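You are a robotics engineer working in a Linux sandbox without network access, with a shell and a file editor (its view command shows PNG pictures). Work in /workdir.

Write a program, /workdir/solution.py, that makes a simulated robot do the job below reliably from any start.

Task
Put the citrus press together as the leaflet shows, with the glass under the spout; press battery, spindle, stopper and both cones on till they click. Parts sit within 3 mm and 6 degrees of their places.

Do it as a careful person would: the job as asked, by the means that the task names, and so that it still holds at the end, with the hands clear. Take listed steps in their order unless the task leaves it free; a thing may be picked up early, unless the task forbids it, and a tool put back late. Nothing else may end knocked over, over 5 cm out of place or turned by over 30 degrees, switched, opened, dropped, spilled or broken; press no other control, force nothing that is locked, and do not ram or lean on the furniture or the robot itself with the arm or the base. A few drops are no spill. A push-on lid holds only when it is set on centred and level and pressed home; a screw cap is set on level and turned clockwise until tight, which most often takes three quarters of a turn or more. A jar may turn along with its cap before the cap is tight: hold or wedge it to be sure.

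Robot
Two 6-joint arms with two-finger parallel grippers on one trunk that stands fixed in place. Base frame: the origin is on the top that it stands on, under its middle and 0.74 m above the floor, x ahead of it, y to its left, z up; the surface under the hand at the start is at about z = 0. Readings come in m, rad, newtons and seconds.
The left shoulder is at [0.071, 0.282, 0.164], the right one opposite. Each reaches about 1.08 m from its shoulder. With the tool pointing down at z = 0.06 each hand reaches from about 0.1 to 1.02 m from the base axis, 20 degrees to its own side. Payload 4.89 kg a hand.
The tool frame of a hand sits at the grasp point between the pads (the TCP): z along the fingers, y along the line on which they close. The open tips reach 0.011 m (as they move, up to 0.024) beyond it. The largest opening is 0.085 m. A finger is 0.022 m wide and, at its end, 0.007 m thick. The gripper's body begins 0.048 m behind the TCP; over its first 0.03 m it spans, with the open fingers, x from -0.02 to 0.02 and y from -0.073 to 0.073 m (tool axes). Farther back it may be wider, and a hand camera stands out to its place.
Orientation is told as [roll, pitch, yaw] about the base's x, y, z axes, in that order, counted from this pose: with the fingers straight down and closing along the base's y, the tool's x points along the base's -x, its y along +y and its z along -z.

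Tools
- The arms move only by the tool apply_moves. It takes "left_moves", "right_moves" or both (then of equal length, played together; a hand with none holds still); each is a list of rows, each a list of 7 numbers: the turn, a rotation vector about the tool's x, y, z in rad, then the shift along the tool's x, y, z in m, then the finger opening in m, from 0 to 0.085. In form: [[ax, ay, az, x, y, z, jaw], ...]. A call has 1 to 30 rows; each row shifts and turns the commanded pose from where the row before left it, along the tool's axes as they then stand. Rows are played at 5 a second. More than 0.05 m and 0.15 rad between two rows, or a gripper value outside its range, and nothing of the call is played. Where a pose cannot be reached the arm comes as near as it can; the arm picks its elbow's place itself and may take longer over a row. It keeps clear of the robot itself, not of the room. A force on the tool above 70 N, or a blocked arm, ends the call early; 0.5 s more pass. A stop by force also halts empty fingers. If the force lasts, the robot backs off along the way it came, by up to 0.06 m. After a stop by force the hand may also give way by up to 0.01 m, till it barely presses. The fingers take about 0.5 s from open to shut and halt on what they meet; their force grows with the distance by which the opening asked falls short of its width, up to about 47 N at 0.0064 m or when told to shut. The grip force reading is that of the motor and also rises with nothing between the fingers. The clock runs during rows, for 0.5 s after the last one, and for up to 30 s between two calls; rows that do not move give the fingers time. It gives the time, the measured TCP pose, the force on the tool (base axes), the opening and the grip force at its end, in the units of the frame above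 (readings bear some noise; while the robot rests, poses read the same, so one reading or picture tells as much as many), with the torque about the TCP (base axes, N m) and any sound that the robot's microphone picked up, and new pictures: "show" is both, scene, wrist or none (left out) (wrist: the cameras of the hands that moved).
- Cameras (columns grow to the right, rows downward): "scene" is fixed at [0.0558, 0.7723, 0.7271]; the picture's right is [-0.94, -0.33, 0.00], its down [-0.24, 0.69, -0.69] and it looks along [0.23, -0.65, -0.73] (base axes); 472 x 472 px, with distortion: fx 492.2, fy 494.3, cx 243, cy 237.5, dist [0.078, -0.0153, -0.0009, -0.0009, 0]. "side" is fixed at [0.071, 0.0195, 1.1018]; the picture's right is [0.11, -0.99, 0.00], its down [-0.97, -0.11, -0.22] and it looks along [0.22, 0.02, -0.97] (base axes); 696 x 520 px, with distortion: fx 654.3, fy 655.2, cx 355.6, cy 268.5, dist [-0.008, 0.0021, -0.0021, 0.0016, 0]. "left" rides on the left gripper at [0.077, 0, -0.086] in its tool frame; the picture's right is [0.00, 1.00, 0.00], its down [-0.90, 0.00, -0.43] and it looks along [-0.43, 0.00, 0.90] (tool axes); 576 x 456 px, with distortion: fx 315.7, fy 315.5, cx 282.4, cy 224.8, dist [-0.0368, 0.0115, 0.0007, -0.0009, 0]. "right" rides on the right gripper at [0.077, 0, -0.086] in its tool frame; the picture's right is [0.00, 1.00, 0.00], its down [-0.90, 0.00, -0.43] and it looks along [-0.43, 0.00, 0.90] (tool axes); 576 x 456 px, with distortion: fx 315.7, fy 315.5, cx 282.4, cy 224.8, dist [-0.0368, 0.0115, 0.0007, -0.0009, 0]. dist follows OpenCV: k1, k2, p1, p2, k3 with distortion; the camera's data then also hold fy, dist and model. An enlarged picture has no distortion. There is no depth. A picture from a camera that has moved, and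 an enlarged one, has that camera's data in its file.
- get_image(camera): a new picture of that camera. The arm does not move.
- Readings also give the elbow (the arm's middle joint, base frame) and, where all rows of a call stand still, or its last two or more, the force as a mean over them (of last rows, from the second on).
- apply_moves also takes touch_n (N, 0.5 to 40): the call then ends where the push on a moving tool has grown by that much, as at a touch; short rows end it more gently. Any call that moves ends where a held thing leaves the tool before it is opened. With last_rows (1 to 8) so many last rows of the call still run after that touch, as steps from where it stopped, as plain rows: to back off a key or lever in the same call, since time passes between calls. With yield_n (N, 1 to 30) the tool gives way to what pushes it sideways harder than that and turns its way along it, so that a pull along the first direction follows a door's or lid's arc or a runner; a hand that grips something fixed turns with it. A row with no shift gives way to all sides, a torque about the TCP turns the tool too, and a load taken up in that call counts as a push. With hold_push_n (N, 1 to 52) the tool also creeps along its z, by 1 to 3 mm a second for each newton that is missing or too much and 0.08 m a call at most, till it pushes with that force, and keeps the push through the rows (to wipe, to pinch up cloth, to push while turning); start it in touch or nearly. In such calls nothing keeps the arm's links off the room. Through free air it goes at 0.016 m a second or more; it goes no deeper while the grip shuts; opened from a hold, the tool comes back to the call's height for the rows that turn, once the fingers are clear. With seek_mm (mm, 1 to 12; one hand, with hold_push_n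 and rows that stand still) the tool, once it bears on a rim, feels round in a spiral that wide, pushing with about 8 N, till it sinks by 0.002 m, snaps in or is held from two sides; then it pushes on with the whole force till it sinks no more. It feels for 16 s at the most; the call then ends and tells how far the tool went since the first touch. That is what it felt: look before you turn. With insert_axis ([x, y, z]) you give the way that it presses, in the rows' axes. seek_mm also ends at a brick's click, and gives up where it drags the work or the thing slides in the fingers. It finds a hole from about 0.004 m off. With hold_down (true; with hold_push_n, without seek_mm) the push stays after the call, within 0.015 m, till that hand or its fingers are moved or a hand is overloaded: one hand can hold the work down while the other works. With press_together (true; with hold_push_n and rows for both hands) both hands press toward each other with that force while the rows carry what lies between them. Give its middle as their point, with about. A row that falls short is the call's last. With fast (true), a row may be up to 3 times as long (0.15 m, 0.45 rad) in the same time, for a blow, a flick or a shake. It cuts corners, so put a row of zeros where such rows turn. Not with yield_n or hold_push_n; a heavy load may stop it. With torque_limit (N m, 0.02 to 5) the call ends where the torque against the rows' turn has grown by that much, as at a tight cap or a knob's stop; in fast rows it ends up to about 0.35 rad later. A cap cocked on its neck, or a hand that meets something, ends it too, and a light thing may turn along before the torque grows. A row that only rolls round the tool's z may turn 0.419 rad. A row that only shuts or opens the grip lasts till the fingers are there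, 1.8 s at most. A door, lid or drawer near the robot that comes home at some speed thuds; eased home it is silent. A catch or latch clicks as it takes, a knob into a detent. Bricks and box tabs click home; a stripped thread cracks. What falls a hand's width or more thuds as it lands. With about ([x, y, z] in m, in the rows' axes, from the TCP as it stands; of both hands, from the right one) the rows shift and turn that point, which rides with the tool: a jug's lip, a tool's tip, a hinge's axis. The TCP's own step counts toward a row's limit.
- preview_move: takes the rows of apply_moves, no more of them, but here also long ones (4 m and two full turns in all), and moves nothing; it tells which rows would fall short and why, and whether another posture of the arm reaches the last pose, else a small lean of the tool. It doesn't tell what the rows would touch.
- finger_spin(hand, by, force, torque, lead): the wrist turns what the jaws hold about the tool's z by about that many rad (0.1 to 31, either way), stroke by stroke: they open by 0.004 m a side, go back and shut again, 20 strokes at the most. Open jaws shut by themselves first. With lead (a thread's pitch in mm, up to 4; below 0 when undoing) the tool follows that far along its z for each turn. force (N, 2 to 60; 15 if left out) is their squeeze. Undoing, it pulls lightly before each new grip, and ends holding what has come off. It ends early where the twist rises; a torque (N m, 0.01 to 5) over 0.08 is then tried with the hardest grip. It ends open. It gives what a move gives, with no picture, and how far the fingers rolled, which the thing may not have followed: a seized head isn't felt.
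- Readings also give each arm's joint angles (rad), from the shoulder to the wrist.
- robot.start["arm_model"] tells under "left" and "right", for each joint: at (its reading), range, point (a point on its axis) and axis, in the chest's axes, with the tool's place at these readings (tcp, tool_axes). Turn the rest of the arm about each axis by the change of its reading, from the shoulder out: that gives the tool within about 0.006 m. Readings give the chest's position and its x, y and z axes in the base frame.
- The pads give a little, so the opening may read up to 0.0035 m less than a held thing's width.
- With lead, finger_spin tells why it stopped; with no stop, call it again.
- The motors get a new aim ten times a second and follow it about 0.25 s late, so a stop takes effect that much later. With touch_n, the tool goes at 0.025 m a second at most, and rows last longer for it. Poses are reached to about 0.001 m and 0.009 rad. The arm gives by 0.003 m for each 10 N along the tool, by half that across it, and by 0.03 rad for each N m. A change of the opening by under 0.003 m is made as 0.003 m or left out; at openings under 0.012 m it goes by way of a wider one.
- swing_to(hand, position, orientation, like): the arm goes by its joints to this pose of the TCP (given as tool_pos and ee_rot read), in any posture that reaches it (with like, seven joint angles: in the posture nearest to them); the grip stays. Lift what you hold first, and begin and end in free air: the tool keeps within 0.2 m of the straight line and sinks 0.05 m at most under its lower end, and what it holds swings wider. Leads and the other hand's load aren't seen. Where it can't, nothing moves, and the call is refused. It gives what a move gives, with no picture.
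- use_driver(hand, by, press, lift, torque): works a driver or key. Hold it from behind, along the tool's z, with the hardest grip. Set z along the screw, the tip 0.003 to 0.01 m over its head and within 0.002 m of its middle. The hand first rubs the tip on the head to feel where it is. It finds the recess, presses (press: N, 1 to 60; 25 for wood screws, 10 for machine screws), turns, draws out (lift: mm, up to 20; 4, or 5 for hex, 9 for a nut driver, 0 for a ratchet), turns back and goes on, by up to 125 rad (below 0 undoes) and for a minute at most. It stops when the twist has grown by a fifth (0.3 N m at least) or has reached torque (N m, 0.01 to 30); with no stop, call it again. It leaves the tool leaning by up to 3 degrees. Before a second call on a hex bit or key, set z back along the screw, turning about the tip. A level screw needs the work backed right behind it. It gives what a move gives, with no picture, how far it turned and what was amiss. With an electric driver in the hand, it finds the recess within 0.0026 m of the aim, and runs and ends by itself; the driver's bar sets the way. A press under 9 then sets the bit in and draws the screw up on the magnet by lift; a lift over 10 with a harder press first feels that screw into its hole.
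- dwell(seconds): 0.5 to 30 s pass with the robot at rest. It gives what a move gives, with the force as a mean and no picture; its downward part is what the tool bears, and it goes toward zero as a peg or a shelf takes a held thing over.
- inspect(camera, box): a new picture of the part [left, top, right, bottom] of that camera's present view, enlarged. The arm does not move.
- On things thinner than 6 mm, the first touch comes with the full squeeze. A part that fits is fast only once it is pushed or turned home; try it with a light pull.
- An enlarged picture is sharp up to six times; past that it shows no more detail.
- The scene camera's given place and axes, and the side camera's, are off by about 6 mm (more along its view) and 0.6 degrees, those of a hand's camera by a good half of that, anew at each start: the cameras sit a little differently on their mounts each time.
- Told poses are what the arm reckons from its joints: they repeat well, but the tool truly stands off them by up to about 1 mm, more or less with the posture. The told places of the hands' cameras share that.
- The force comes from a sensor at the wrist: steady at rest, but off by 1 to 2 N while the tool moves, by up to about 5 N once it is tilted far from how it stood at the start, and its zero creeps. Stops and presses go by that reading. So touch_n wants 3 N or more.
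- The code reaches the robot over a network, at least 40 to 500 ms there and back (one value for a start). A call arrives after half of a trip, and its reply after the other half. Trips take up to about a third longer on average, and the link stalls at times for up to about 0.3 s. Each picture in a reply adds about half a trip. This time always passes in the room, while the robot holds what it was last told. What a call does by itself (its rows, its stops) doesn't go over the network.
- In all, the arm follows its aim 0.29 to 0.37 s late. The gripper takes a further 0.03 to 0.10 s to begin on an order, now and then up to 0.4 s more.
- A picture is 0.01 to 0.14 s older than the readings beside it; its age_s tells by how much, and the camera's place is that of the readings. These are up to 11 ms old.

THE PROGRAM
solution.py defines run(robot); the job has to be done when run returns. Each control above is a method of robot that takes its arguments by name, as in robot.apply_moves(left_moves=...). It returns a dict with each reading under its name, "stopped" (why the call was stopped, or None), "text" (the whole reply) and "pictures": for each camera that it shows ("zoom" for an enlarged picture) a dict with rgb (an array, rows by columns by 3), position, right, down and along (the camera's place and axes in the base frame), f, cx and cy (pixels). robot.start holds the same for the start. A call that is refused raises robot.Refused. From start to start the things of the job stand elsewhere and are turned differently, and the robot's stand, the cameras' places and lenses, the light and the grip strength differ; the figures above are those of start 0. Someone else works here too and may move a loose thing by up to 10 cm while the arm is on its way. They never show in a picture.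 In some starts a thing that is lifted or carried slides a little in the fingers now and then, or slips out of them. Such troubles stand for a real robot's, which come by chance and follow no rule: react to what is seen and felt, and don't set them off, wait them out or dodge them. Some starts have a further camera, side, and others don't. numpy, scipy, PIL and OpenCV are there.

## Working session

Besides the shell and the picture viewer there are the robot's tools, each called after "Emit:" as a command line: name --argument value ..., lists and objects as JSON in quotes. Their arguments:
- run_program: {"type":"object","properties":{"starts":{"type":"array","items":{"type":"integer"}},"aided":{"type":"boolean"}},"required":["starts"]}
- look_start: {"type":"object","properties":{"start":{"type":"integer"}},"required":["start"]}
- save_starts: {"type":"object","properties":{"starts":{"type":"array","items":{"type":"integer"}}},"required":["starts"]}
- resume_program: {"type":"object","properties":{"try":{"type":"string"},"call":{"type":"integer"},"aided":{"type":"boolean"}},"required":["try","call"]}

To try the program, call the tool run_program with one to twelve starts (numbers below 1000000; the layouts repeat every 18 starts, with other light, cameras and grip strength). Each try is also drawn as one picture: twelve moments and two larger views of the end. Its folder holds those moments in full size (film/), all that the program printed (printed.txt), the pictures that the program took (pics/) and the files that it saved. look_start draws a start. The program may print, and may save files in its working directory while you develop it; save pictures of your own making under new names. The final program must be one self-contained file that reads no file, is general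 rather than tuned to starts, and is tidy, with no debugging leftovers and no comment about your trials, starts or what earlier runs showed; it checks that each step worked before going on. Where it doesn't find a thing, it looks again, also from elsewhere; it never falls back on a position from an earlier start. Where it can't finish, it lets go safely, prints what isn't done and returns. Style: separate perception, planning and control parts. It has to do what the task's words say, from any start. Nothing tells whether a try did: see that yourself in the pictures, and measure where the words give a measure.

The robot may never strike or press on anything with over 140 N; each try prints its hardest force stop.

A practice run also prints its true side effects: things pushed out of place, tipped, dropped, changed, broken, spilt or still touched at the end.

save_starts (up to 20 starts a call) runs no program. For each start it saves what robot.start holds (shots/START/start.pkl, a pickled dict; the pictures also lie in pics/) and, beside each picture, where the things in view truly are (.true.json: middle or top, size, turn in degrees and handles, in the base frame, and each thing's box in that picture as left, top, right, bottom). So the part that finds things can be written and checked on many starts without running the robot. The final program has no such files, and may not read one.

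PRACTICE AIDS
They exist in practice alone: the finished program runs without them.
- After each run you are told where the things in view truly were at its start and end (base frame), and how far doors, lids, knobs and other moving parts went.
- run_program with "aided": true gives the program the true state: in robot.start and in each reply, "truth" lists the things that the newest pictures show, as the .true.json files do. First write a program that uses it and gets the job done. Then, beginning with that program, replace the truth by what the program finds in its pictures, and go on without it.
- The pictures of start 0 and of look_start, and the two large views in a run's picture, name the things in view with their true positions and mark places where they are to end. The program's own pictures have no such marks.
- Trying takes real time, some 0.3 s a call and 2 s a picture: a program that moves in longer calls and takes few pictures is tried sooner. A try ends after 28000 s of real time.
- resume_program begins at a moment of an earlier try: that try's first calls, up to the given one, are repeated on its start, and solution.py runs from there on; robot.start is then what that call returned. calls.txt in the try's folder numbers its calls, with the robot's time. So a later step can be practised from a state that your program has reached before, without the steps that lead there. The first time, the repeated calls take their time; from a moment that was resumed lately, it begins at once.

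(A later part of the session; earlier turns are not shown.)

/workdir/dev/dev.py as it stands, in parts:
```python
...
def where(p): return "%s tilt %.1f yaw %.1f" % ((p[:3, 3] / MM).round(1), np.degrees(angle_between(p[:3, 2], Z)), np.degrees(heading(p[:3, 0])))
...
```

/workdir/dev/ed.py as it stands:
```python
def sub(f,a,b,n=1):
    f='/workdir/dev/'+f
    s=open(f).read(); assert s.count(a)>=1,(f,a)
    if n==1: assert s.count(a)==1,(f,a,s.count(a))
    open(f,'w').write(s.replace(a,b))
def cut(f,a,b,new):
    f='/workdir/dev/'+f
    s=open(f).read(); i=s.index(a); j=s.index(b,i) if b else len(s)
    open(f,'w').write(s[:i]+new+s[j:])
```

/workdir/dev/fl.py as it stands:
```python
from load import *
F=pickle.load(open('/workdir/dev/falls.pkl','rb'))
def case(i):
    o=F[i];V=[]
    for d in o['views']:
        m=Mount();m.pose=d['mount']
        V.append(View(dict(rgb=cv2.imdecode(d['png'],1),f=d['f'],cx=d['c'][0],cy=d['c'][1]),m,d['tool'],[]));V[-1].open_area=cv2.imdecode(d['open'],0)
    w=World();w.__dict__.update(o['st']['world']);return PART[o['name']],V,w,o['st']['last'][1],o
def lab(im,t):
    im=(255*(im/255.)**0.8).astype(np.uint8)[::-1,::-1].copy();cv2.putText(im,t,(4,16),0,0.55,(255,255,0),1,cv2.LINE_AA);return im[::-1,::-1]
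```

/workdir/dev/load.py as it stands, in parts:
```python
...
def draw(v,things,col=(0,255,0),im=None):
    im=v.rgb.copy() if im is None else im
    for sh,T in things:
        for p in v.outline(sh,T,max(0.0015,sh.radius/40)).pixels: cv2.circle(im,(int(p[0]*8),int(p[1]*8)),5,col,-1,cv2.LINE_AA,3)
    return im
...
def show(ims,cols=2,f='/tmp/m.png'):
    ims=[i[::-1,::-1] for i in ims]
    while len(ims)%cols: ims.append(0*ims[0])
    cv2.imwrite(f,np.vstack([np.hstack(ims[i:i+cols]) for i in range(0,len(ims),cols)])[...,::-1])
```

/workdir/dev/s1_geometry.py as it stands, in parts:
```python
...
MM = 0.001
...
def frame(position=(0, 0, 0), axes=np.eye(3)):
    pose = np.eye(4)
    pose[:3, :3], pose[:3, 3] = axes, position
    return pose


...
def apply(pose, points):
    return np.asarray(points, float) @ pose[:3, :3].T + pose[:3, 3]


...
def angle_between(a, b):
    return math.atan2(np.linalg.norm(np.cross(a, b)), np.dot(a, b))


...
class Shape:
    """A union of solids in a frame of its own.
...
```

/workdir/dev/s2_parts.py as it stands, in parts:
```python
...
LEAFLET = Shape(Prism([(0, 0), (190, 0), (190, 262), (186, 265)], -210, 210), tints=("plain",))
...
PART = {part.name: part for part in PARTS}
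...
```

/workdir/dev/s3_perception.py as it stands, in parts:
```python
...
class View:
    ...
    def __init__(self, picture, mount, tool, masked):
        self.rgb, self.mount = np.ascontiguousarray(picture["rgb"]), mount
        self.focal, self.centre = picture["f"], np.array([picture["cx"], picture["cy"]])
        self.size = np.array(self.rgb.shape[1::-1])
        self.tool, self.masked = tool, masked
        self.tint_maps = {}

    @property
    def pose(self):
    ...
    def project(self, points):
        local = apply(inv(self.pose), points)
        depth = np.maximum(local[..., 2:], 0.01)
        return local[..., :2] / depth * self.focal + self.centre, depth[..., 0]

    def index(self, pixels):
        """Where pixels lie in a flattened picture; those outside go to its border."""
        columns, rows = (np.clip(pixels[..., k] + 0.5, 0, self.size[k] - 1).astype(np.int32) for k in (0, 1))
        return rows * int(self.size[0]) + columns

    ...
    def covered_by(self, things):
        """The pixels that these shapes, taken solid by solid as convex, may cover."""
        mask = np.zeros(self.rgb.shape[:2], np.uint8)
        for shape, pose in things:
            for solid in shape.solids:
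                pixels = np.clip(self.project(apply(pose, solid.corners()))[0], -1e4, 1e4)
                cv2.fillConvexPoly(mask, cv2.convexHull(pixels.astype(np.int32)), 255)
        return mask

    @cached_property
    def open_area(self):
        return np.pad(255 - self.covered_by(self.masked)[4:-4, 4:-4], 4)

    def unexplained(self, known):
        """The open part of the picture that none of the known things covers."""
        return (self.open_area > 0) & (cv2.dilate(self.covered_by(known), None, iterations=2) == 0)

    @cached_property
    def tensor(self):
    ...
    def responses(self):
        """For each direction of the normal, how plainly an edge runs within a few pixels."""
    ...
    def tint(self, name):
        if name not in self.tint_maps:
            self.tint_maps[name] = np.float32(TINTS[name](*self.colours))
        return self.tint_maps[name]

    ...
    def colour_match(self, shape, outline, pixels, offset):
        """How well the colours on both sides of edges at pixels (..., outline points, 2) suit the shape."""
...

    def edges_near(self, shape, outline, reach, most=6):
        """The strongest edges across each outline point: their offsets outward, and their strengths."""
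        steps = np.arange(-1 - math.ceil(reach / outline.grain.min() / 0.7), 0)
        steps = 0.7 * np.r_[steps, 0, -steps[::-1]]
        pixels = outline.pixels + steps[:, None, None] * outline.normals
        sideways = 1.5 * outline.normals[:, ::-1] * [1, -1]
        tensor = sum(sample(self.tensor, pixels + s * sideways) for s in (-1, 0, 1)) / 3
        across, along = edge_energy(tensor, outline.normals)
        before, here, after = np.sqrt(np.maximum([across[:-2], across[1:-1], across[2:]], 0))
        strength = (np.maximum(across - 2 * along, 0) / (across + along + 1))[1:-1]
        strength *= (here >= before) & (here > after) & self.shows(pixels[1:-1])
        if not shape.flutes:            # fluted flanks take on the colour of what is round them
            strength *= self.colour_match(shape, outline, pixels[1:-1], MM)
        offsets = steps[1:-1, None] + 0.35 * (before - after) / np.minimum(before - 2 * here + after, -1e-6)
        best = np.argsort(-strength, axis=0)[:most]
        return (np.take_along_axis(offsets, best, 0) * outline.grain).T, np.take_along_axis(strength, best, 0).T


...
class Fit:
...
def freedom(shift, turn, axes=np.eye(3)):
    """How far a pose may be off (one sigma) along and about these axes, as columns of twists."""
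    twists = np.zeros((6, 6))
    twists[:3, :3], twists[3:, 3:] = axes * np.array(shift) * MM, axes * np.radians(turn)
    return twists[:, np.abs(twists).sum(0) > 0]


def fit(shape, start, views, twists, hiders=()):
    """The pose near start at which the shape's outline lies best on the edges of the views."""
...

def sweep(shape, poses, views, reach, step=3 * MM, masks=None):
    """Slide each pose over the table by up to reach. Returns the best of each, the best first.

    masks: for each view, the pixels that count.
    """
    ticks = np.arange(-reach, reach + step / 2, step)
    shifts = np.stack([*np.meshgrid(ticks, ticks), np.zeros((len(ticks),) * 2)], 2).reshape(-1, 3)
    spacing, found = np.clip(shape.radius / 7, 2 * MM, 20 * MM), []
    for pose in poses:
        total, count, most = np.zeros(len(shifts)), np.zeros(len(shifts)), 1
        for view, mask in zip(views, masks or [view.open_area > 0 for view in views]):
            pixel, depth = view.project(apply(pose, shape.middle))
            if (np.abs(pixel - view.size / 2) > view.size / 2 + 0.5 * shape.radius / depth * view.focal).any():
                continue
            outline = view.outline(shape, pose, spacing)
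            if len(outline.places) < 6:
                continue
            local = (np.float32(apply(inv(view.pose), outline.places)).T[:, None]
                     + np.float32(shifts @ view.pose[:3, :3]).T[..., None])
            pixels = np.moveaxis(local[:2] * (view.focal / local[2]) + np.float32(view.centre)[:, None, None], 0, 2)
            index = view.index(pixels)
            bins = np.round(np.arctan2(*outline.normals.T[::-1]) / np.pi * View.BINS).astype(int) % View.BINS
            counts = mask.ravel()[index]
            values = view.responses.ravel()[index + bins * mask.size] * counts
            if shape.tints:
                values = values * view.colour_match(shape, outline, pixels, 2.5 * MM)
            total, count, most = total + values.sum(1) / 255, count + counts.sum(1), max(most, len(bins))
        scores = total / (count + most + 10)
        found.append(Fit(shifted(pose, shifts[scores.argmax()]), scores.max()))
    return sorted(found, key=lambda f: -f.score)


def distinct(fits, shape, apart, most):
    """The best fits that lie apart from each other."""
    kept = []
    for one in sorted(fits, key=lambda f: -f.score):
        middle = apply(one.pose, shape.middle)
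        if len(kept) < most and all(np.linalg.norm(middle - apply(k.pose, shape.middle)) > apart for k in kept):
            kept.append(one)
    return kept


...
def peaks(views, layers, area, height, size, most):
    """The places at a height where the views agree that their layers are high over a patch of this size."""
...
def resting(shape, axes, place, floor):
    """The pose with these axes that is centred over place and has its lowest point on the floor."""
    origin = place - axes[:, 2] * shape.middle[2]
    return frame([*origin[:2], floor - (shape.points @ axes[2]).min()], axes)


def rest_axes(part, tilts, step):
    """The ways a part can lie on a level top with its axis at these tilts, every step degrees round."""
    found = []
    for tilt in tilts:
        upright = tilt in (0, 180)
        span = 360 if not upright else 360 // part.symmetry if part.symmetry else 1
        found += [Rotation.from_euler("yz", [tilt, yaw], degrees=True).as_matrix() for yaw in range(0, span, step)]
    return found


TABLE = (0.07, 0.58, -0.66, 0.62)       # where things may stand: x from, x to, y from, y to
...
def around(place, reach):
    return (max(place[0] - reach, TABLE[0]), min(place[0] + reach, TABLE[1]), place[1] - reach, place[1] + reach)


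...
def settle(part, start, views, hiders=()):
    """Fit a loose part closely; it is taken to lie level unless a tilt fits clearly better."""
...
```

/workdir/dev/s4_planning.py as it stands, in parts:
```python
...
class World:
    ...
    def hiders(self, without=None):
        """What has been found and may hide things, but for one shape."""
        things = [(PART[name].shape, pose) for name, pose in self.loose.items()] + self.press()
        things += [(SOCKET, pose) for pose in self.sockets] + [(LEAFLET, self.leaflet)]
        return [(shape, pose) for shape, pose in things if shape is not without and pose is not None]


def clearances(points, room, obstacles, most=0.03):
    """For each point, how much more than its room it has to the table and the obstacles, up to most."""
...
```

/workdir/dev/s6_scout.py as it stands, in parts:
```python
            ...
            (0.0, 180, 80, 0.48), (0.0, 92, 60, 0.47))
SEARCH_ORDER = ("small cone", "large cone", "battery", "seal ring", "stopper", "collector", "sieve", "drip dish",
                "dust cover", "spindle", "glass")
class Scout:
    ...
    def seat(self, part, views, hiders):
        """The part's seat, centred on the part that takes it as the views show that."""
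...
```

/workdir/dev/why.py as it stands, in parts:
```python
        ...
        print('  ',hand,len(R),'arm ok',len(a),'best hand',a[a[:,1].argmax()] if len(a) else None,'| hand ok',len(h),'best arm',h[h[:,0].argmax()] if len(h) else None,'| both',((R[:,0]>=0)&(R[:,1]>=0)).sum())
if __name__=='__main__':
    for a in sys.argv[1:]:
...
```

```bash
cd /workdir/dev; cat ed.py; cat > /tmp/e1.py <<'E'
from ed import *
f='s3_perception.py'
sub(f,'''        self.tint_maps = {}

    @property''','''        self.tint_maps, self.widened = {}, {}

    @property''')
sub(f,'''    @cached_property
    def colours(self):''','''    def responses_within(self, radius):
        """The responses, with edges counting that many pixels farther off."""
        if radius not in self.widened:
            disc = cv2.getStructuringElement(cv2.MORPH_ELLIPSE, (2 * radius + 1,) * 2)
            self.widened[radius] = np.array([cv2.blur(cv2.dilate(layer, disc), disc.shape) for layer in self.responses])
        return self.widened[radius]

    @cached_property
    def colours(self):''')
sub(f,'''def sweep(shape, poses, views, reach, step=3 * MM, masks=None):
    """Slide each pose over the table by up to reach. Returns the best of each, the best first.

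    masks: for each view, the pixels that count.
''','''def sweep(shape, poses, views, reach, step=3 * MM, masks=None, slack=0.0):
    """Slide each pose over the table by up to reach. Returns the best of each, the best first.

    masks: for each view, the pixels that count. slack: how far off an edge may lie.
''')
sub(f,'''            values = view.responses.ravel()[index + bins * mask.size] * counts
            if shape.tints:
                values = values * view.colour_match(shape, outline, pixels, 2.5 * MM)''','''            responses = view.responses_within(min(2 * round(slack / depth * view.focal / 2), 12))
            values = responses.ravel()[index + bins * mask.size] * counts
            if shape.tints:
                values = values * view.colour_match(shape, outline, pixels, 2.5 * MM + slack)''')
sub(f,'''    """The ways a part can lie on a level top with its axis at these tilts, every step degrees round."""
    found = []
    for tilt in tilts:
        upright = tilt in (0, 180)
        span = 360 if not upright else 360 // part.symmetry if part.symmetry else 1
        found += [Rotation.from_euler("yz", [tilt, yaw], degrees=True).as_matrix() for yaw in range(0, span, step)]
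    return found
''','''    """The ways a part can lie on a level top with its axis at these tilts, every step degrees round."""
    angles = []
    for tilt in tilts:
        upright = tilt in (0, 180)
        span = 360 if not upright else 360 // part.symmetry if part.symmetry else 1
        rolls = (0, 90) if part.symmetry == 2 and not upright else (0,)
        angles += product(rolls, [tilt], range(0, span, step))
    return list(Rotation.from_euler("zyz", angles, degrees=True).as_matrix()) if angles else []
''')
E
./r /tmp/e1.py; cat > gs.py <<'E'
from fl import *
from dataclasses import replace
def fallen_axes(part):
    tilts = [t for t in range(0, 181, 20) if all(abs(t - u) > 9 for u in part.rests + part.upsets)]
    axes = []
    for tilt in [*part.rests, *part.upsets, *tilts]:
        if tilt <= 90 or not part.turns_over:
            count = 18 if part.symmetry == 2 else max(round(18 * math.sin(math.radians(tilt))), 1)
            axes += rest_axes(part, [tilt], 360 // count)
    return axes

def find_fallen(part, views, known, area, floors, dbg=None):
    body = replace(part, shape=Shape(part.shape.solids[0]), symmetry=0) if part.symmetry == 1 else part
    shape = body.shape
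    leaflet = [k for k in known if k[0] is LEAFLET]
    starts = []
    for floor in floors:
        masks = [view.unexplained(known if floor < 0.02 and not shape.tints else []) for view in views]
        if shape.tints:
            layers = [view.tint(shape.tints[0]) * (view.covered_by(leaflet + [k for k in known if k[0].tints[:1] == shape.tints[:1]]) == 0) for view in views]
        else:
            layers = [np.float32(view.gleam if part.shiny else (view.responses.max(0) / 255) ** 3) * mask for view, mask in zip(views, masks)]
        places = peaks(views, layers, area, floor + min(shape.radius, part.height) / 2, max(0.02, shape.radius * (not shape.tints) * (not part.shiny)), 3 if shape.tints else 8) if floor < 0.02 or shape.tints else [np.array([(area[0]+area[1])/2,(area[2]+area[3])/2,0])]
        for place in places:
            poses = [resting(shape, axes, place, floor) for axes in fallen_axes(body)]
            starts += sweep(shape, poses, views, 0.02 if shape.tints else 0.04, 4 * MM, masks, shape.radius / 14)[:4]
    starts.sort(key=lambda f: -f.score)
    fits = []
    for s in starts[:10]:
        f = settle(body, fit(shape, s.pose, views, freedom((4,4,5),(11,11,11)), known).pose, views, known)
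        points = apply(f.pose, shape.points)
        f.room = clearances(points, np.zeros(len(points)), known).min();f.start=s
        fits.append(f)
    if dbg:
        for f in fits: print('   %.2f %s -> %.2f n%d %s room %.0f' % (f.start.score, where(f.start.pose), f.score, f.count, where(f.pose), f.room / MM))
    return max([f for f in fits if f.room > -6 * MM], key=lambda f: f.score, default=Fit(frame(), 0.0))
if __name__ == '__main__':
    ims = []
    for i in map(int, sys.argv[2:]):
        p, V, w, place, o = case(i); w.loose.pop(p.name, None); t0 = time.time()
        wide = len(V) > 3; dbg = sys.argv[1] == 'v'
        f = find_fallen(p, V, w.hiders(), TABLE if wide else around(place, 0.2), [5 * MM], dbg)
        if wide or np.linalg.norm(w.base[:2, 3] - place[:2]) < 0.14:
            top = max([PART[name].seat[2] + 3 for name in ("collector", "sieve") if name in w.fitted] + [100]) * MM
            f = max(f, find_fallen(p, V, w.hiders(), around(w.base[:3, 3], 0.05), [top, top + 0.012], dbg), key=lambda f: f.score)
        print(i, p.name, 'old %.2f' % o['score'], where(o['old']), '| new %.2f' % f.score, where(f.pose), '%.0fs' % (time.time() - t0), flush=True)
        m = apply(f.pose, p.shape.middle); v = min(V, key=lambda v: np.linalg.norm(v.project(m)[0] - v.size / 2))
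        c = np.clip(v.project(m)[0], 125, v.size - 125).astype(int)
        ims.append(lab(draw(v, [(p.shape, f.pose)])[c[1]-125:c[1]+125, c[0]-125:c[0]+125], '%d %.2f' % (i, f.score)))
    show(ims, min(6,len(ims)))
E
./r gs.py q 45 46 48 66 75 76 77 84 88 89 90 94 95 96 98 100 101 102
```

```text
def sub(f,a,b,n=1):
    f='/workdir/dev/'+f
    s=open(f).read(); assert s.count(a)>=1,(f,a)
    if n==1: assert s.count(a)==1,(f,a,s.count(a))
    open(f,'w').write(s.replace(a,b))
def cut(f,a,b,new):
    f='/workdir/dev/'+f
    s=open(f).read(); i=s.index(a); j=s.index(b,i) if b else len(s)
    open(f,'w').write(s[:i]+new+s[j:])
45 battery old 0.16 [ 263.73 -121.91   14.08] tilt 18.6 yaw 85.0 | new 0.51 [ 296.21 -114.87   20.59] tilt 90.0 yaw -93.3 2s
46 drip dish old 0.63 [ 266.98 -365.89   24.45] tilt 180.0 yaw 180.0 | new 0.63 [ 266.97 -365.89   24.45] tilt 180.0 yaw 120.6 5s
48 spindle old 0.41 [194.68 107.46  11.32] tilt 96.0 yaw -175.8 | new 0.31 [194.71 107.52  11.34] tilt 96.0 yaw -179.6 3s
66 dust cover old 0.36 [436.88  -0.31  66.02] tilt 163.7 yaw 179.9 | new 0.56 [309.58  88.18 128.12] tilt 5.2 yaw -0.0 7s
75 small cone old 0.44 [ 224.34 -111.5     9.25] tilt 13.5 yaw -0.5 | new 0.71 [197.11 109.82  28.7 ] tilt 96.9 yaw -99.6 4s
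76 large cone old 0.43 [ 396.89 -162.18   13.17] tilt 21.3 yaw -88.9 | new 0.45 [ 400.59 -169.99   -4.45] tilt 0.0 yaw -0.5 3s
77 dust cover old 0.48 [ 402.01 -235.42   32.48] tilt 25.9 yaw 119.9 | new 0.80 [ 400.46 -220.42   61.22] tilt 146.0 yaw 60.6 9s
84 seal ring old 0.31 [495.19  35.64  14.84] tilt 167.2 yaw 179.3 | new 0.64 [492.79  22.46  19.32] tilt 90.9 yaw -113.7 2s
88 small cone old 0.43 [ 350.11 -205.72   39.07] tilt 180.0 yaw 180.0 | new 0.79 [ 350.19 -205.67   34.2 ] tilt 137.7 yaw 84.8 1s
89 large cone old 0.28 [ 369.39 -204.91   12.53] tilt 22.2 yaw -90.1 | new 0.25 [ 368.73 -204.38   12.34] tilt 23.5 yaw -120.0 2s
90 dust cover old 0.71 [362.62 -56.18 127.77] tilt 4.2 yaw -97.9 | new 0.67 [362.22 -57.   128.38] tilt 0.0 yaw -119.4 6s
94 spindle old 0.28 [208.17 -75.03  18.86] tilt 3.2 yaw -0.0 | new 0.42 [354.67 -56.94 111.48] tilt 96.0 yaw 65.6 9s
95 spindle old 0.00 [ 518.49 -154.94    9.24] tilt 96.0 yaw -105.6 | new 0.22 [ 518.09 -155.06    7.35] tilt 96.0 yaw -98.5 15s
96 collector old 0.00 [0. 0. 0.] tilt 0.0 yaw 0.0 | new 0.70 [228.17 172.65  64.03] tilt 89.9 yaw 111.3 25s
98 battery old 0.00 [ 296.14 -110.62   17.61] tilt 89.0 yaw -96.5 | new 0.54 [ 295.97 -114.52   19.95] tilt 90.0 yaw -93.0 14s
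100 collector old 0.00 [  81.06 -409.02   36.92] tilt 180.0 yaw -120.1 | new 0.79 [383.43 248.5   35.  ] tilt 0.0 yaw 60.3 27s
101 seal ring old 0.00 [0. 0. 0.] tilt 0.0 yaw 0.0 | new 0.59 [493.18  22.23  17.98] tilt 90.1 yaw -16.0 4s
102 spindle old 0.00 [0. 0. 0.] tilt 0.0 yaw 0.0 | new 0.37 [355.44 -57.3  110.55] tilt 96.0 yaw 108.2 13s
```

View /tmp/m.png

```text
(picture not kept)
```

```bash
cd /workdir/dev; diff old/s3_perception.py s3_perception.py | head -60; ./r gs.py v 66 75 76 89 90 2>&1 | cut -c1-175
```

```text
117c117
<         self.tint_maps = {}
---
>         self.tint_maps, self.widened = {}, {}
172a173,179
>     def responses_within(self, radius):
>         """The responses, with edges counting that many pixels farther off."""
>         if radius not in self.widened:
>             disc = cv2.getStructuringElement(cv2.MORPH_ELLIPSE, (2 * radius + 1,) * 2)
>             self.widened[radius] = np.array([cv2.blur(cv2.dilate(layer, disc), disc.shape) for layer in self.responses])
>         return self.widened[radius]
> 
303c310
< def sweep(shape, poses, views, reach, step=3 * MM, masks=None):
---
> def sweep(shape, poses, views, reach, step=3 * MM, masks=None, slack=0.0):
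306c313
<     masks: for each view, the pixels that count.
---
>     masks: for each view, the pixels that count. slack: how far off an edge may lie.
326c333,334
<             values = view.responses.ravel()[index + bins * mask.size] * counts
---
>             responses = view.responses_within(min(2 * round(slack / depth * view.focal / 2), 12))
>             values = responses.ravel()[index + bins * mask.size] * counts
328c336
<                 values = values * view.colour_match(shape, outline, pixels, 2.5 * MM)
---
>                 values = values * view.colour_match(shape, outline, pixels, 2.5 * MM + slack)
374c382
<     found = []
---
>     angles = []
378,379c386,388
<         found += [Rotation.from_euler("yz", [tilt, yaw], degrees=True).as_matrix() for yaw in range(0, span, step)]
<     return found
---
>         rolls = (0, 90) if part.symmetry == 2 and not upright else (0,)
>         angles += product(rolls, [tilt], range(0, span, step))
>     return list(Rotation.from_euler("zyz", angles, degrees=True).as_matrix()) if angles else []
   0.30 [290.44 141.79  51.85] tilt 60.0 yaw 88.0 -> 0.11 n200 [290.49 138.92  50.13] tilt 60.1 yaw 88.0 room -15
   0.30 [336.44 141.79  51.85] tilt 60.0 yaw 88.0 -> 0.18 n232 [334.58 137.35  58.03] tilt 64.1 yaw 87.7 room -14
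   0.29 [340.18 187.32  63.69] tilt 120.0 yaw 84.0 -> 0.28 n222 [339.89 186.52  61.67] tilt 116.3 yaw 83.7 room -12
   0.29 [101.64  41.18  58.28] tilt 80.0 yaw 120.0 -> 0.27 n55 [95.53 42.47 67.73] tilt 89.9 yaw -170.0 room 14
   0.27 [318.46 132.1   51.85] tilt 60.0 yaw 66.0 -> 0.15 n225 [331.45 136.86  51.96] tilt 57.4 yaw 66.2 room -15
   0.27 [429.16 -17.25  51.85] tilt 60.0 yaw 176.0 -> 0.28 n171 [436.21  -6.81  53.25] tilt 60.3 yaw 176.1 room 7
   0.26 [318.11 130.18  58.28] tilt 80.0 yaw 60.0 -> 0.13 n197 [318.03 133.    46.54] tilt 65.2 yaw 61.2 room -19
   0.26 [107.77 146.62  65.83] tilt 160.0 yaw 180.0 -> 0.30 n101 [100.8  150.74  70.69] tilt 157.6 yaw -179.9 room 10
   0.25 [432.9  -15.38  58.28] tilt 80.0 yaw 180.0 -> 0.26 n172 [437.12  -6.16  44.31] tilt 65.4 yaw -179.5 room -5
   0.25 [431.06  -8.94  61.7 ] tilt 100.0 yaw 20.0 -> 0.22 n179 [435.35  -9.45  50.63] tilt 84.0 yaw -159.5 room -3
   0.53 [316.8   85.89 141.5 ] tilt 20.0 yaw 180.0 -> 0.55 n151 [311.48  88.04 130.4 ] tilt 15.0 yaw -179.9 room -1
   0.53 [315.49  84.71 141.5 ] tilt 20.0 yaw 120.0 -> 0.52 n160 [310.25  86.5  129.19] tilt 11.4 yaw 119.5 room -1
   0.53 [314.19  89.89 135.  ] tilt 0.0 yaw 0.0 -> 0.56 n171 [309.58  88.18 128.12] tilt 5.2 yaw -0.0 room -1
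   0.52 [302.19  85.89 123.  ] tilt 0.0 yaw 0.0 -> 0.52 n157 [310.22  86.45 129.27] tilt 12.0 yaw 1.0 room -1
   0.52 [308.89  87.07 141.5 ] tilt 20.0 yaw -60.0 -> 0.46 n162 [307.84  89.77 137.69] tilt 21.8 yaw -59.2 room -1
   0.49 [311.49  84.71 153.5 ] tilt 20.0 yaw 120.0 -> 0.44 n176 [308.55  87.52 129.92] tilt 0.0 yaw 120.4 room -1
   0.48 [308.89  91.07 153.5 ] tilt 20.0 yaw -60.0 -> 0.48 n178 [310.17  90.09 133.01] tilt 15.2 yaw -60.4 room -1
   0.48 [303.59  89.89 153.5 ] tilt 20.0 yaw 0.0 -> 0.45 n146 [307.04  85.82 133.32] tilt 17.2 yaw -0.0 room -1
66 dust cover old 0.36 [436.88  -0.31  66.02] tilt 163.7 yaw 179.9 | new 0.56 [309.58  88.18 128.12] tilt 5.2 yaw -0.0 7s
   0.21 [133.27 100.1   30.91] tilt 100.0 yaw 140.0 -> 0.00 n0 [147.23  88.39  46.19] tilt 180.0 yaw 140.0 room 9
   0.21 [126.11 102.62  30.51] tilt 80.0 yaw -20.0 -> 0.00 n0 [143.23  96.39  15.22] tilt 0.0 yaw -20.0 room 15
   0.20 [132.35  98.16  30.91] tilt 100.0 yaw -20.0 -> 0.00 n0 [115.23 104.39  46.19] tilt 180.0 yaw -20.0 room 9
   0.20 [122.11 106.62  30.91] tilt 100.0 yaw 160.0 -> 0.00 n0 [139.23 100.39  46.19] tilt 180.0 yaw 160.0 room 9
   0.17 [206.19 128.1   30.91] tilt 100.0 yaw 40.0 -> 0.18 n14 [200.6  130.17  32.11] tilt 90.7 yaw 9.2 room 6
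   0.16 [195.67 112.38  27.43] tilt 60.0 yaw 88.0 -> 0.40 n12 [191.31 125.66  16.98] tilt 0.0 yaw 83.9 room 17
   0.16 [197.07 110.45  30.91] tilt 100.0 yaw -100.0 -> 0.71 n12 [197.11 109.82  28.7 ] tilt 96.9 yaw -99.6 room 3
   0.15 [193.07 118.33  30.91] tilt 100.0 yaw 100.0 -> 0.45 n11 [194.85 119.66  31.18] tilt 101.0 yaw 99.8 room 5
   0.14 [ 340.53 -121.56   34.63] tilt 140.0 yaw -30.0 -> 0.00 n0 [ 330.23 -115.61   38.96] tilt 180.0 yaw -30.0 room -27
   0.14 [ 342.12 -119.61   34.63] tilt 140.0 yaw -0.0 -> 0.00 n0 [ 330.23 -119.61   38.96] tilt 180.0 yaw -0.0 room -27
   0.40 [ 330.27 -131.97  148.51] tilt 80.0 yaw 100.0 -> 0.66 n261 [ 331.81 -131.8   148.97] tilt 83.2 yaw 100.6 room -1
   0.38 [ 330.55 -126.04  145.43] tilt 60.0 yaw 88.0 -> 0.65 n261 [ 331.76 -131.8   148.89] tilt 83.2 yaw 70.9 room -1
   0.37 [ 317.99 -115.79  148.91] tilt 100.0 yaw 160.0 -> 0.36 n215 [ 319.22 -115.09  141.46] tilt 92.4 yaw 158.9 room -1
   0.36 [ 334.38 -113.73  160.49] tilt 120.0 yaw 40.0 -> 0.37 n233 [ 334.48 -120.39  164.28] tilt 122.9 yaw 40.4 room 2
   0.36 [ 324.81 -120.08  139.65] tilt 40.0 yaw -30.0 -> 0.31 n281 [ 326.53 -121.93  136.61] tilt 47.6 yaw -29.5 room -1
   0.36 [ 327.81 -118.08  151.65] tilt 40.0 yaw -30.0 -> 0.33 n303 [ 326.94 -122.74  148.23] tilt 43.6 yaw -30.0 room -1
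   0.35 [ 330.11 -123.92  164.63] tilt 140.0 yaw -90.0 -> 0.29 n223 [ 329.82 -122.22  167.45] tilt 153.8 yaw -89.4 room 3
   0.35 [ 324.23 -116.02  160.49] tilt 120.0 yaw 150.0 -> 0.32 n258 [ 321.69 -120.08  157.  ] tilt 112.2 yaw 147.9 room -0
75 small cone old 0.44 [ 224.34 -111.5     9.25] tilt 13.5 yaw -0.5 | new 0.71 [197.11 109.82  28.7 ] tilt 96.9 yaw -99.6 4s
   0.38 [ 398.43 -169.93    5.  ] tilt 0.0 yaw 0.0 -> 0.51 n164 [ 401.4  -170.48   -2.65] tilt 8.8 yaw 0.3 room -7
   0.37 [ 394.33 -169.04   14.85] tilt 20.0 yaw 60.0 -> 0.38 n152 [ 398.03 -167.69    4.4 ] tilt 0.0 yaw 61.0 room -2
   0.36 [ 394.23 -165.93   14.85] tilt 20.0 yaw 0.0 -> 0.45 n159 [ 400.59 -169.99   -4.45] tilt 0.0 yaw -0.5 room -4
   0.36 [ 398.54 -169.04   14.85] tilt 20.0 yaw 120.0 -> 0.43 n157 [ 399.46 -168.99   -0.55] tilt 0.0 yaw 121.5 room -1
   0.20 [ 376.29 -132.56  151.36] tilt 80.0 yaw -60.0 -> 0.21 n170 [ 368.59 -131.83  144.64] tilt 80.0 yaw -58.1 room 2
   0.18 [ 371.29 -132.56  163.36] tilt 80.0 yaw -60.0 -> 0.19 n220 [ 366.93 -129.65  156.05] tilt 74.3 yaw -64.4 room 1
   0.17 [ 346.   -140.22  152.37] tilt 100.0 yaw -140.0 -> 0.23 n244 [ 342.6  -136.49  154.96] tilt 104.3 yaw -140.3 room -1
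   0.17 [ 382.79 -138.14  155.48] tilt 120.0 yaw -26.0 -> 0.19 n201 [ 350.29 -122.62  166.64] tilt 180.0 yaw -21.4 room -1
   0.17 [ 349.16 -143.46  155.48] tilt 120.0 yaw -136.0 -> 0.17 n245 [ 342.23 -142.23  158.54] tilt 127.6 yaw -135.2 room -1
   0.16 [ 343.29 -145.49  164.37] tilt 100.0 yaw -120.0 -> 0.21 n222 [ 340.51 -152.45  164.73] tilt 91.7 yaw -122.3 room -1
   0.16 [ 336.9  -132.94  164.37] tilt 100.0 yaw 160.0 -> 0.18 n263 [ 333.   -133.23  169.76] tilt 108.0 yaw 161.2 room -1
   0.16 [ 347.29 -120.56  164.37] tilt 100.0 yaw 120.0 -> 0.18 n266 [ 336.16 -131.58  166.22] tilt 102.3 yaw 116.4 room -1
76 large cone old 0.43 [ 396.89 -162.18   13.17] tilt 21.3 yaw -88.9 | new 0.45 [ 400.59 -169.99   -4.45] tilt 0.0 yaw -0.5 3s
   0.05 [ 364.86 -211.37    5.  ] tilt 0.0 yaw 0.0 -> 0.26 n145 [ 358.42 -204.49    1.95] tilt 17.0 yaw 1.6 room -6
   0.05 [ 376.78 -206.01   37.48] tilt 120.0 yaw 40.0 -> 0.26 n227 [ 384.96 -205.1    37.1 ] tilt 117.4 yaw 40.4 room -10
   0.04 [ 367.76 -210.26   14.85] tilt 20.0 yaw -60.0 -> 0.27 n243 [ 368.13 -203.98   12.74] tilt 31.1 yaw -58.7 room -6
   0.04 [ 372.97 -208.26   14.85] tilt 20.0 yaw -120.0 -> 0.25 n232 [ 368.73 -204.38   12.34] tilt 23.5 yaw -120.0 room -6
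   0.04 [ 382.97 -204.18   34.37] tilt 100.0 yaw 40.0 -> 0.26 n226 [ 385.08 -205.29   37.67] tilt 117.7 yaw 38.2 room -10
   0.04 [ 367.65 -213.37   14.85] tilt 20.0 yaw 0.0 -> 0.23 n219 [ 373.11 -210.37   15.19] tilt 0.0 yaw -2.8 room -10
   0.04 [ 378.97 -220.9    37.48] tilt 120.0 yaw -70.0 -> 0.23 n224 [ 387.83 -215.6    43.79] tilt 120.0 yaw -71.7 room -9
   0.04 [ 379.58 -204.01   23.51] tilt 40.0 yaw -120.0 -> 0.22 n232 [ 374.3  -211.16   17.21] tilt 0.0 yaw -117.7 room -11
89 large cone old 0.28 [ 369.39 -204.91   12.53] tilt 22.2 yaw -90.1 | new 0.25 [ 368.73 -204.38   12.34] tilt 23.5 yaw -120.0 2s
   0.43 [ 481.39 -192.54   58.28] tilt 80.0 yaw 180.0 -> 0.39 n175 [ 481.98 -193.29   56.96] tilt 79.8 yaw -179.8 room 4
   0.43 [ 478.79 -192.54   60.29] tilt 140.0 yaw -0.0 -> 0.63 n202 [ 482.95 -194.19   54.34] tilt 145.8 yaw 0.3 room -1
   0.42 [ 481.39 -192.54   61.7 ] tilt 100.0 yaw -0.0 -> 0.39 n177 [ 481.67 -193.49   56.8 ] tilt 83.0 yaw 176.5 room 3
   0.42 [ 485.64 -190.41   63.69] tilt 120.0 yaw -4.0 -> 0.41 n209 [ 481.21 -193.31   59.48] tilt 141.2 yaw -4.1 room 4
   0.33 [527.4    1.76  63.69] tilt 120.0 yaw 18.0 -> 0.20 n168 [513.7    8.33  74.13] tilt 146.8 yaw 18.0 room -13
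   0.32 [519.12  11.43  60.29] tilt 140.0 yaw 30.0 -> 0.21 n164 [511.48  13.23  71.82] tilt 155.6 yaw 31.0 room -16
   0.31 [532.64 -12.41  63.69] tilt 120.0 yaw -4.0 -> 0.24 n174 [534.66  -7.28  67.5 ] tilt 117.2 yaw -4.6 room -21
   0.31 [525.79  -6.54  60.29] tilt 140.0 yaw -0.0 -> 0.21 n163 [526.7   -9.14  58.25] tilt 142.4 yaw 0.4 room -26
   0.30 [302.56  67.4   58.28] tilt 80.0 yaw 80.0 -> 0.46 n203 [307.46  62.99  44.09] tilt 65.4 yaw 81.2 room -5
   0.27 [278.93  62.63  51.85] tilt 60.0 yaw 88.0 -> 0.48 n186 [281.18  60.53  54.11] tilt 65.6 yaw 88.3 room 5
   0.65 [360.04 -61.07 123.  ] tilt 0.0 yaw 0.0 -> 0.67 n288 [362.24 -56.99 128.44] tilt 0.0 yaw -0.0 room -1
   0.65 [360.04 -57.07 135.  ] tilt 0.0 yaw 0.0 -> 0.67 n288 [362.23 -56.99 128.44] tilt 0.0 yaw 0.1 room -1
   0.64 [358.74 -55.89 141.5 ] tilt 20.0 yaw -60.0 -> 0.67 n288 [362.22 -56.99 128.39] tilt 0.0 yaw -60.5 room -1
   0.64 [365.34 -51.89 141.5 ] tilt 20.0 yaw -120.0 -> 0.67 n288 [362.22 -57.   128.39] tilt 0.0 yaw -119.3 room -1
   0.64 [361.34 -58.25 141.5 ] tilt 20.0 yaw 120.0 -> 0.50 n290 [362.85 -56.27 133.46] tilt 0.0 yaw 120.2 room -1
   0.59 [357.44 -57.07 153.5 ] tilt 20.0 yaw 0.0 -> 0.56 n326 [362.96 -56.77 134.63] tilt 10.9 yaw -0.2 room -1
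   0.58 [358.74 -55.89 153.5 ] tilt 20.0 yaw -60.0 -> 0.67 n288 [362.22 -57.   128.39] tilt 0.0 yaw -60.9 room -1
   0.58 [365.34 -51.89 153.5 ] tilt 20.0 yaw -120.0 -> 0.67 n288 [362.22 -57.   128.38] tilt 0.0 yaw -119.4 room -1
90 dust cover old 0.71 [362.62 -56.18 127.77] tilt 4.2 yaw -97.9 | new 0.67 [362.22 -57.   128.38] tilt 0.0 yaw -119.4 6s
```

```bash
cd /workdir/dev; cat t4.py; cat > /tmp/e2.py <<'E'
from ed import *
f='s3_perception.py'
sub(f,'''    @cached_property
    def tensor(self):''','''    def unlined(self, known):
        """The open part of the picture, but for the edges of the known things."""
        lines = np.zeros(self.rgb.shape[:2], np.uint8)
        for shape, pose in known:
            others = [thing for thing in known if thing[0] is not shape]
            lines.flat[self.index(self.outline(shape, pose, MM, others).pixels)] = 1
        return (self.open_area > 0) & (cv2.dilate(lines, None, iterations=3) == 0)

    @cached_property
    def tensor(self):''')
sub(f,'''    def edges_near(self, shape''','''    def support(self, shape, outline, pixels, slack=0.0):
        """How well the edges of a shape show at pixels (..., outline points, 2), or within slack of them."""
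        responses = self.responses_within(min(2 * round(slack / outline.grain.mean() / 2), 12))
        bins = np.round(np.arctan2(*outline.normals.T[::-1]) / np.pi * self.BINS).astype(int) % self.BINS
        values = responses.ravel()[self.index(pixels) + bins * responses[0].size] / np.float32(255)
        return values * self.colour_match(shape, outline, pixels, 2.5 * MM + slack) if shape.tints else values

    def edges_near(self, shape''')
cut(f,'''            index = view.index(pixels)
            bins =''','''        scores = total / (count + most + 10)''','''            counts = mask.ravel()[view.index(pixels)]
            total += (view.support(shape, outline, pixels, slack) * counts).sum(1)
            count, most = count + counts.sum(1), max(most, len(outline.places))
''')
sub(f,'''def distinct(fits''','''def evidence(shape, pose, views, known, masks):
    """How much speaks for a shape at a pose, in those pixels of the views that the masks let count."""
    total, count = 0.0, 40
    for view, mask in zip(views, masks):
        outline = view.outline(shape, pose, max(shape.radius / 14, MM), known)
        counts = mask.ravel()[view.index(outline.pixels)]
        if counts.any():
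            total += view.support(shape, outline, outline.pixels, shape.flutes)[counts].sum()
            count += counts.sum()
    return total / count


def distinct(fits''')
E
./r /tmp/e2.py; python3 - <<'E'
s=open('/workdir/dev/gs.py').read()
s=s.replace("    starts = []\n    for floor","    starts = []; unl = [view.unlined(known) for view in views]\n    for floor")
s=s.replace("masks = [view.unexplained(known if floor < 0.02 and not shape.tints else []) for view in views]","masks = [view.unexplained(known) for view in views] if floor < 0.02 and not shape.tints else unl")
s=s.replace("f.start=s\n","f.start=s;f.fs=f.score;f.score=evidence(shape,f.pose,views,known,unl)\n")
s=s.replace("'   %.2f %s -> %.2f n%d %s room %.0f' % (f.start.score, where(f.start.pose), f.score,","'   %.2f %s -> %.2f/%.2f n%d %s room %.0f' % (f.start.score, where(f.start.pose), f.score,f.fs,")
s=s.replace("""print(i, p.name, 'old %.2f' % o['score'], where(o['old']), '| new %.2f' % f.score, where(f.pose), '%.0fs' % (time.time() - t0), flush=True)""",
"""k=w.hiders();d=np.linalg.norm(apply(o['old'],p.shape.middle)-apply(f.pose,p.shape.middle))/MM;a=np.degrees(angle_between(o['old'][:3,2],f.pose[:3,2]))
        print(i, p.name[:9], 'old %.2f/%.2f' % (evidence(p.shape,o['old'],V,k,[v.unlined(k) for v in V]),o['score']), 'new %.2f' % f.score, '=' if d<4 and (a<8 or a>172 and p.turns_over) else 'DIFF %.0fmm %.0f tilt %.0f'%(d,a,np.degrees(angle_between(Z,f.pose[:3,2]))), '%.0fs' % (time.time() - t0), flush=True)""")
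s=s.replace("show(ims, min(6,len(ims)))","show(ims, min(6,len(ims)))")
open('/workdir/dev/gs.py','w').write(s)
E
(./r gs.py q $(seq 0 2 102) > /tmp/g0.txt 2>&1 &  ./r gs.py q $(seq 1 2 102) > /tmp/g1.txt 2>&1; wait); sort -k2,2 -k1,1n /tmp/g0.txt /tmp/g1.txt | paste - - | column -t -s $'\t'
```

```text
from load import *
for s in map(int,sys.argv[1:]):
    t0=time.time();w=survey_world(s,True);T=truth(s);b=max(w.boards,key=lambda b:b[1,3])
    print(s,sorted((apply(inv(b),x[:3,3])[:2]/MM).round().tolist() for x in w.sockets),*SC.values(),[n for n,p in w.loose.items() if np.abs(apply(p,PART[n].shape.middle)-T[n]['centre']).max()>0.006],round(time.time()-t0),flush=True)bash: column: command not found
```

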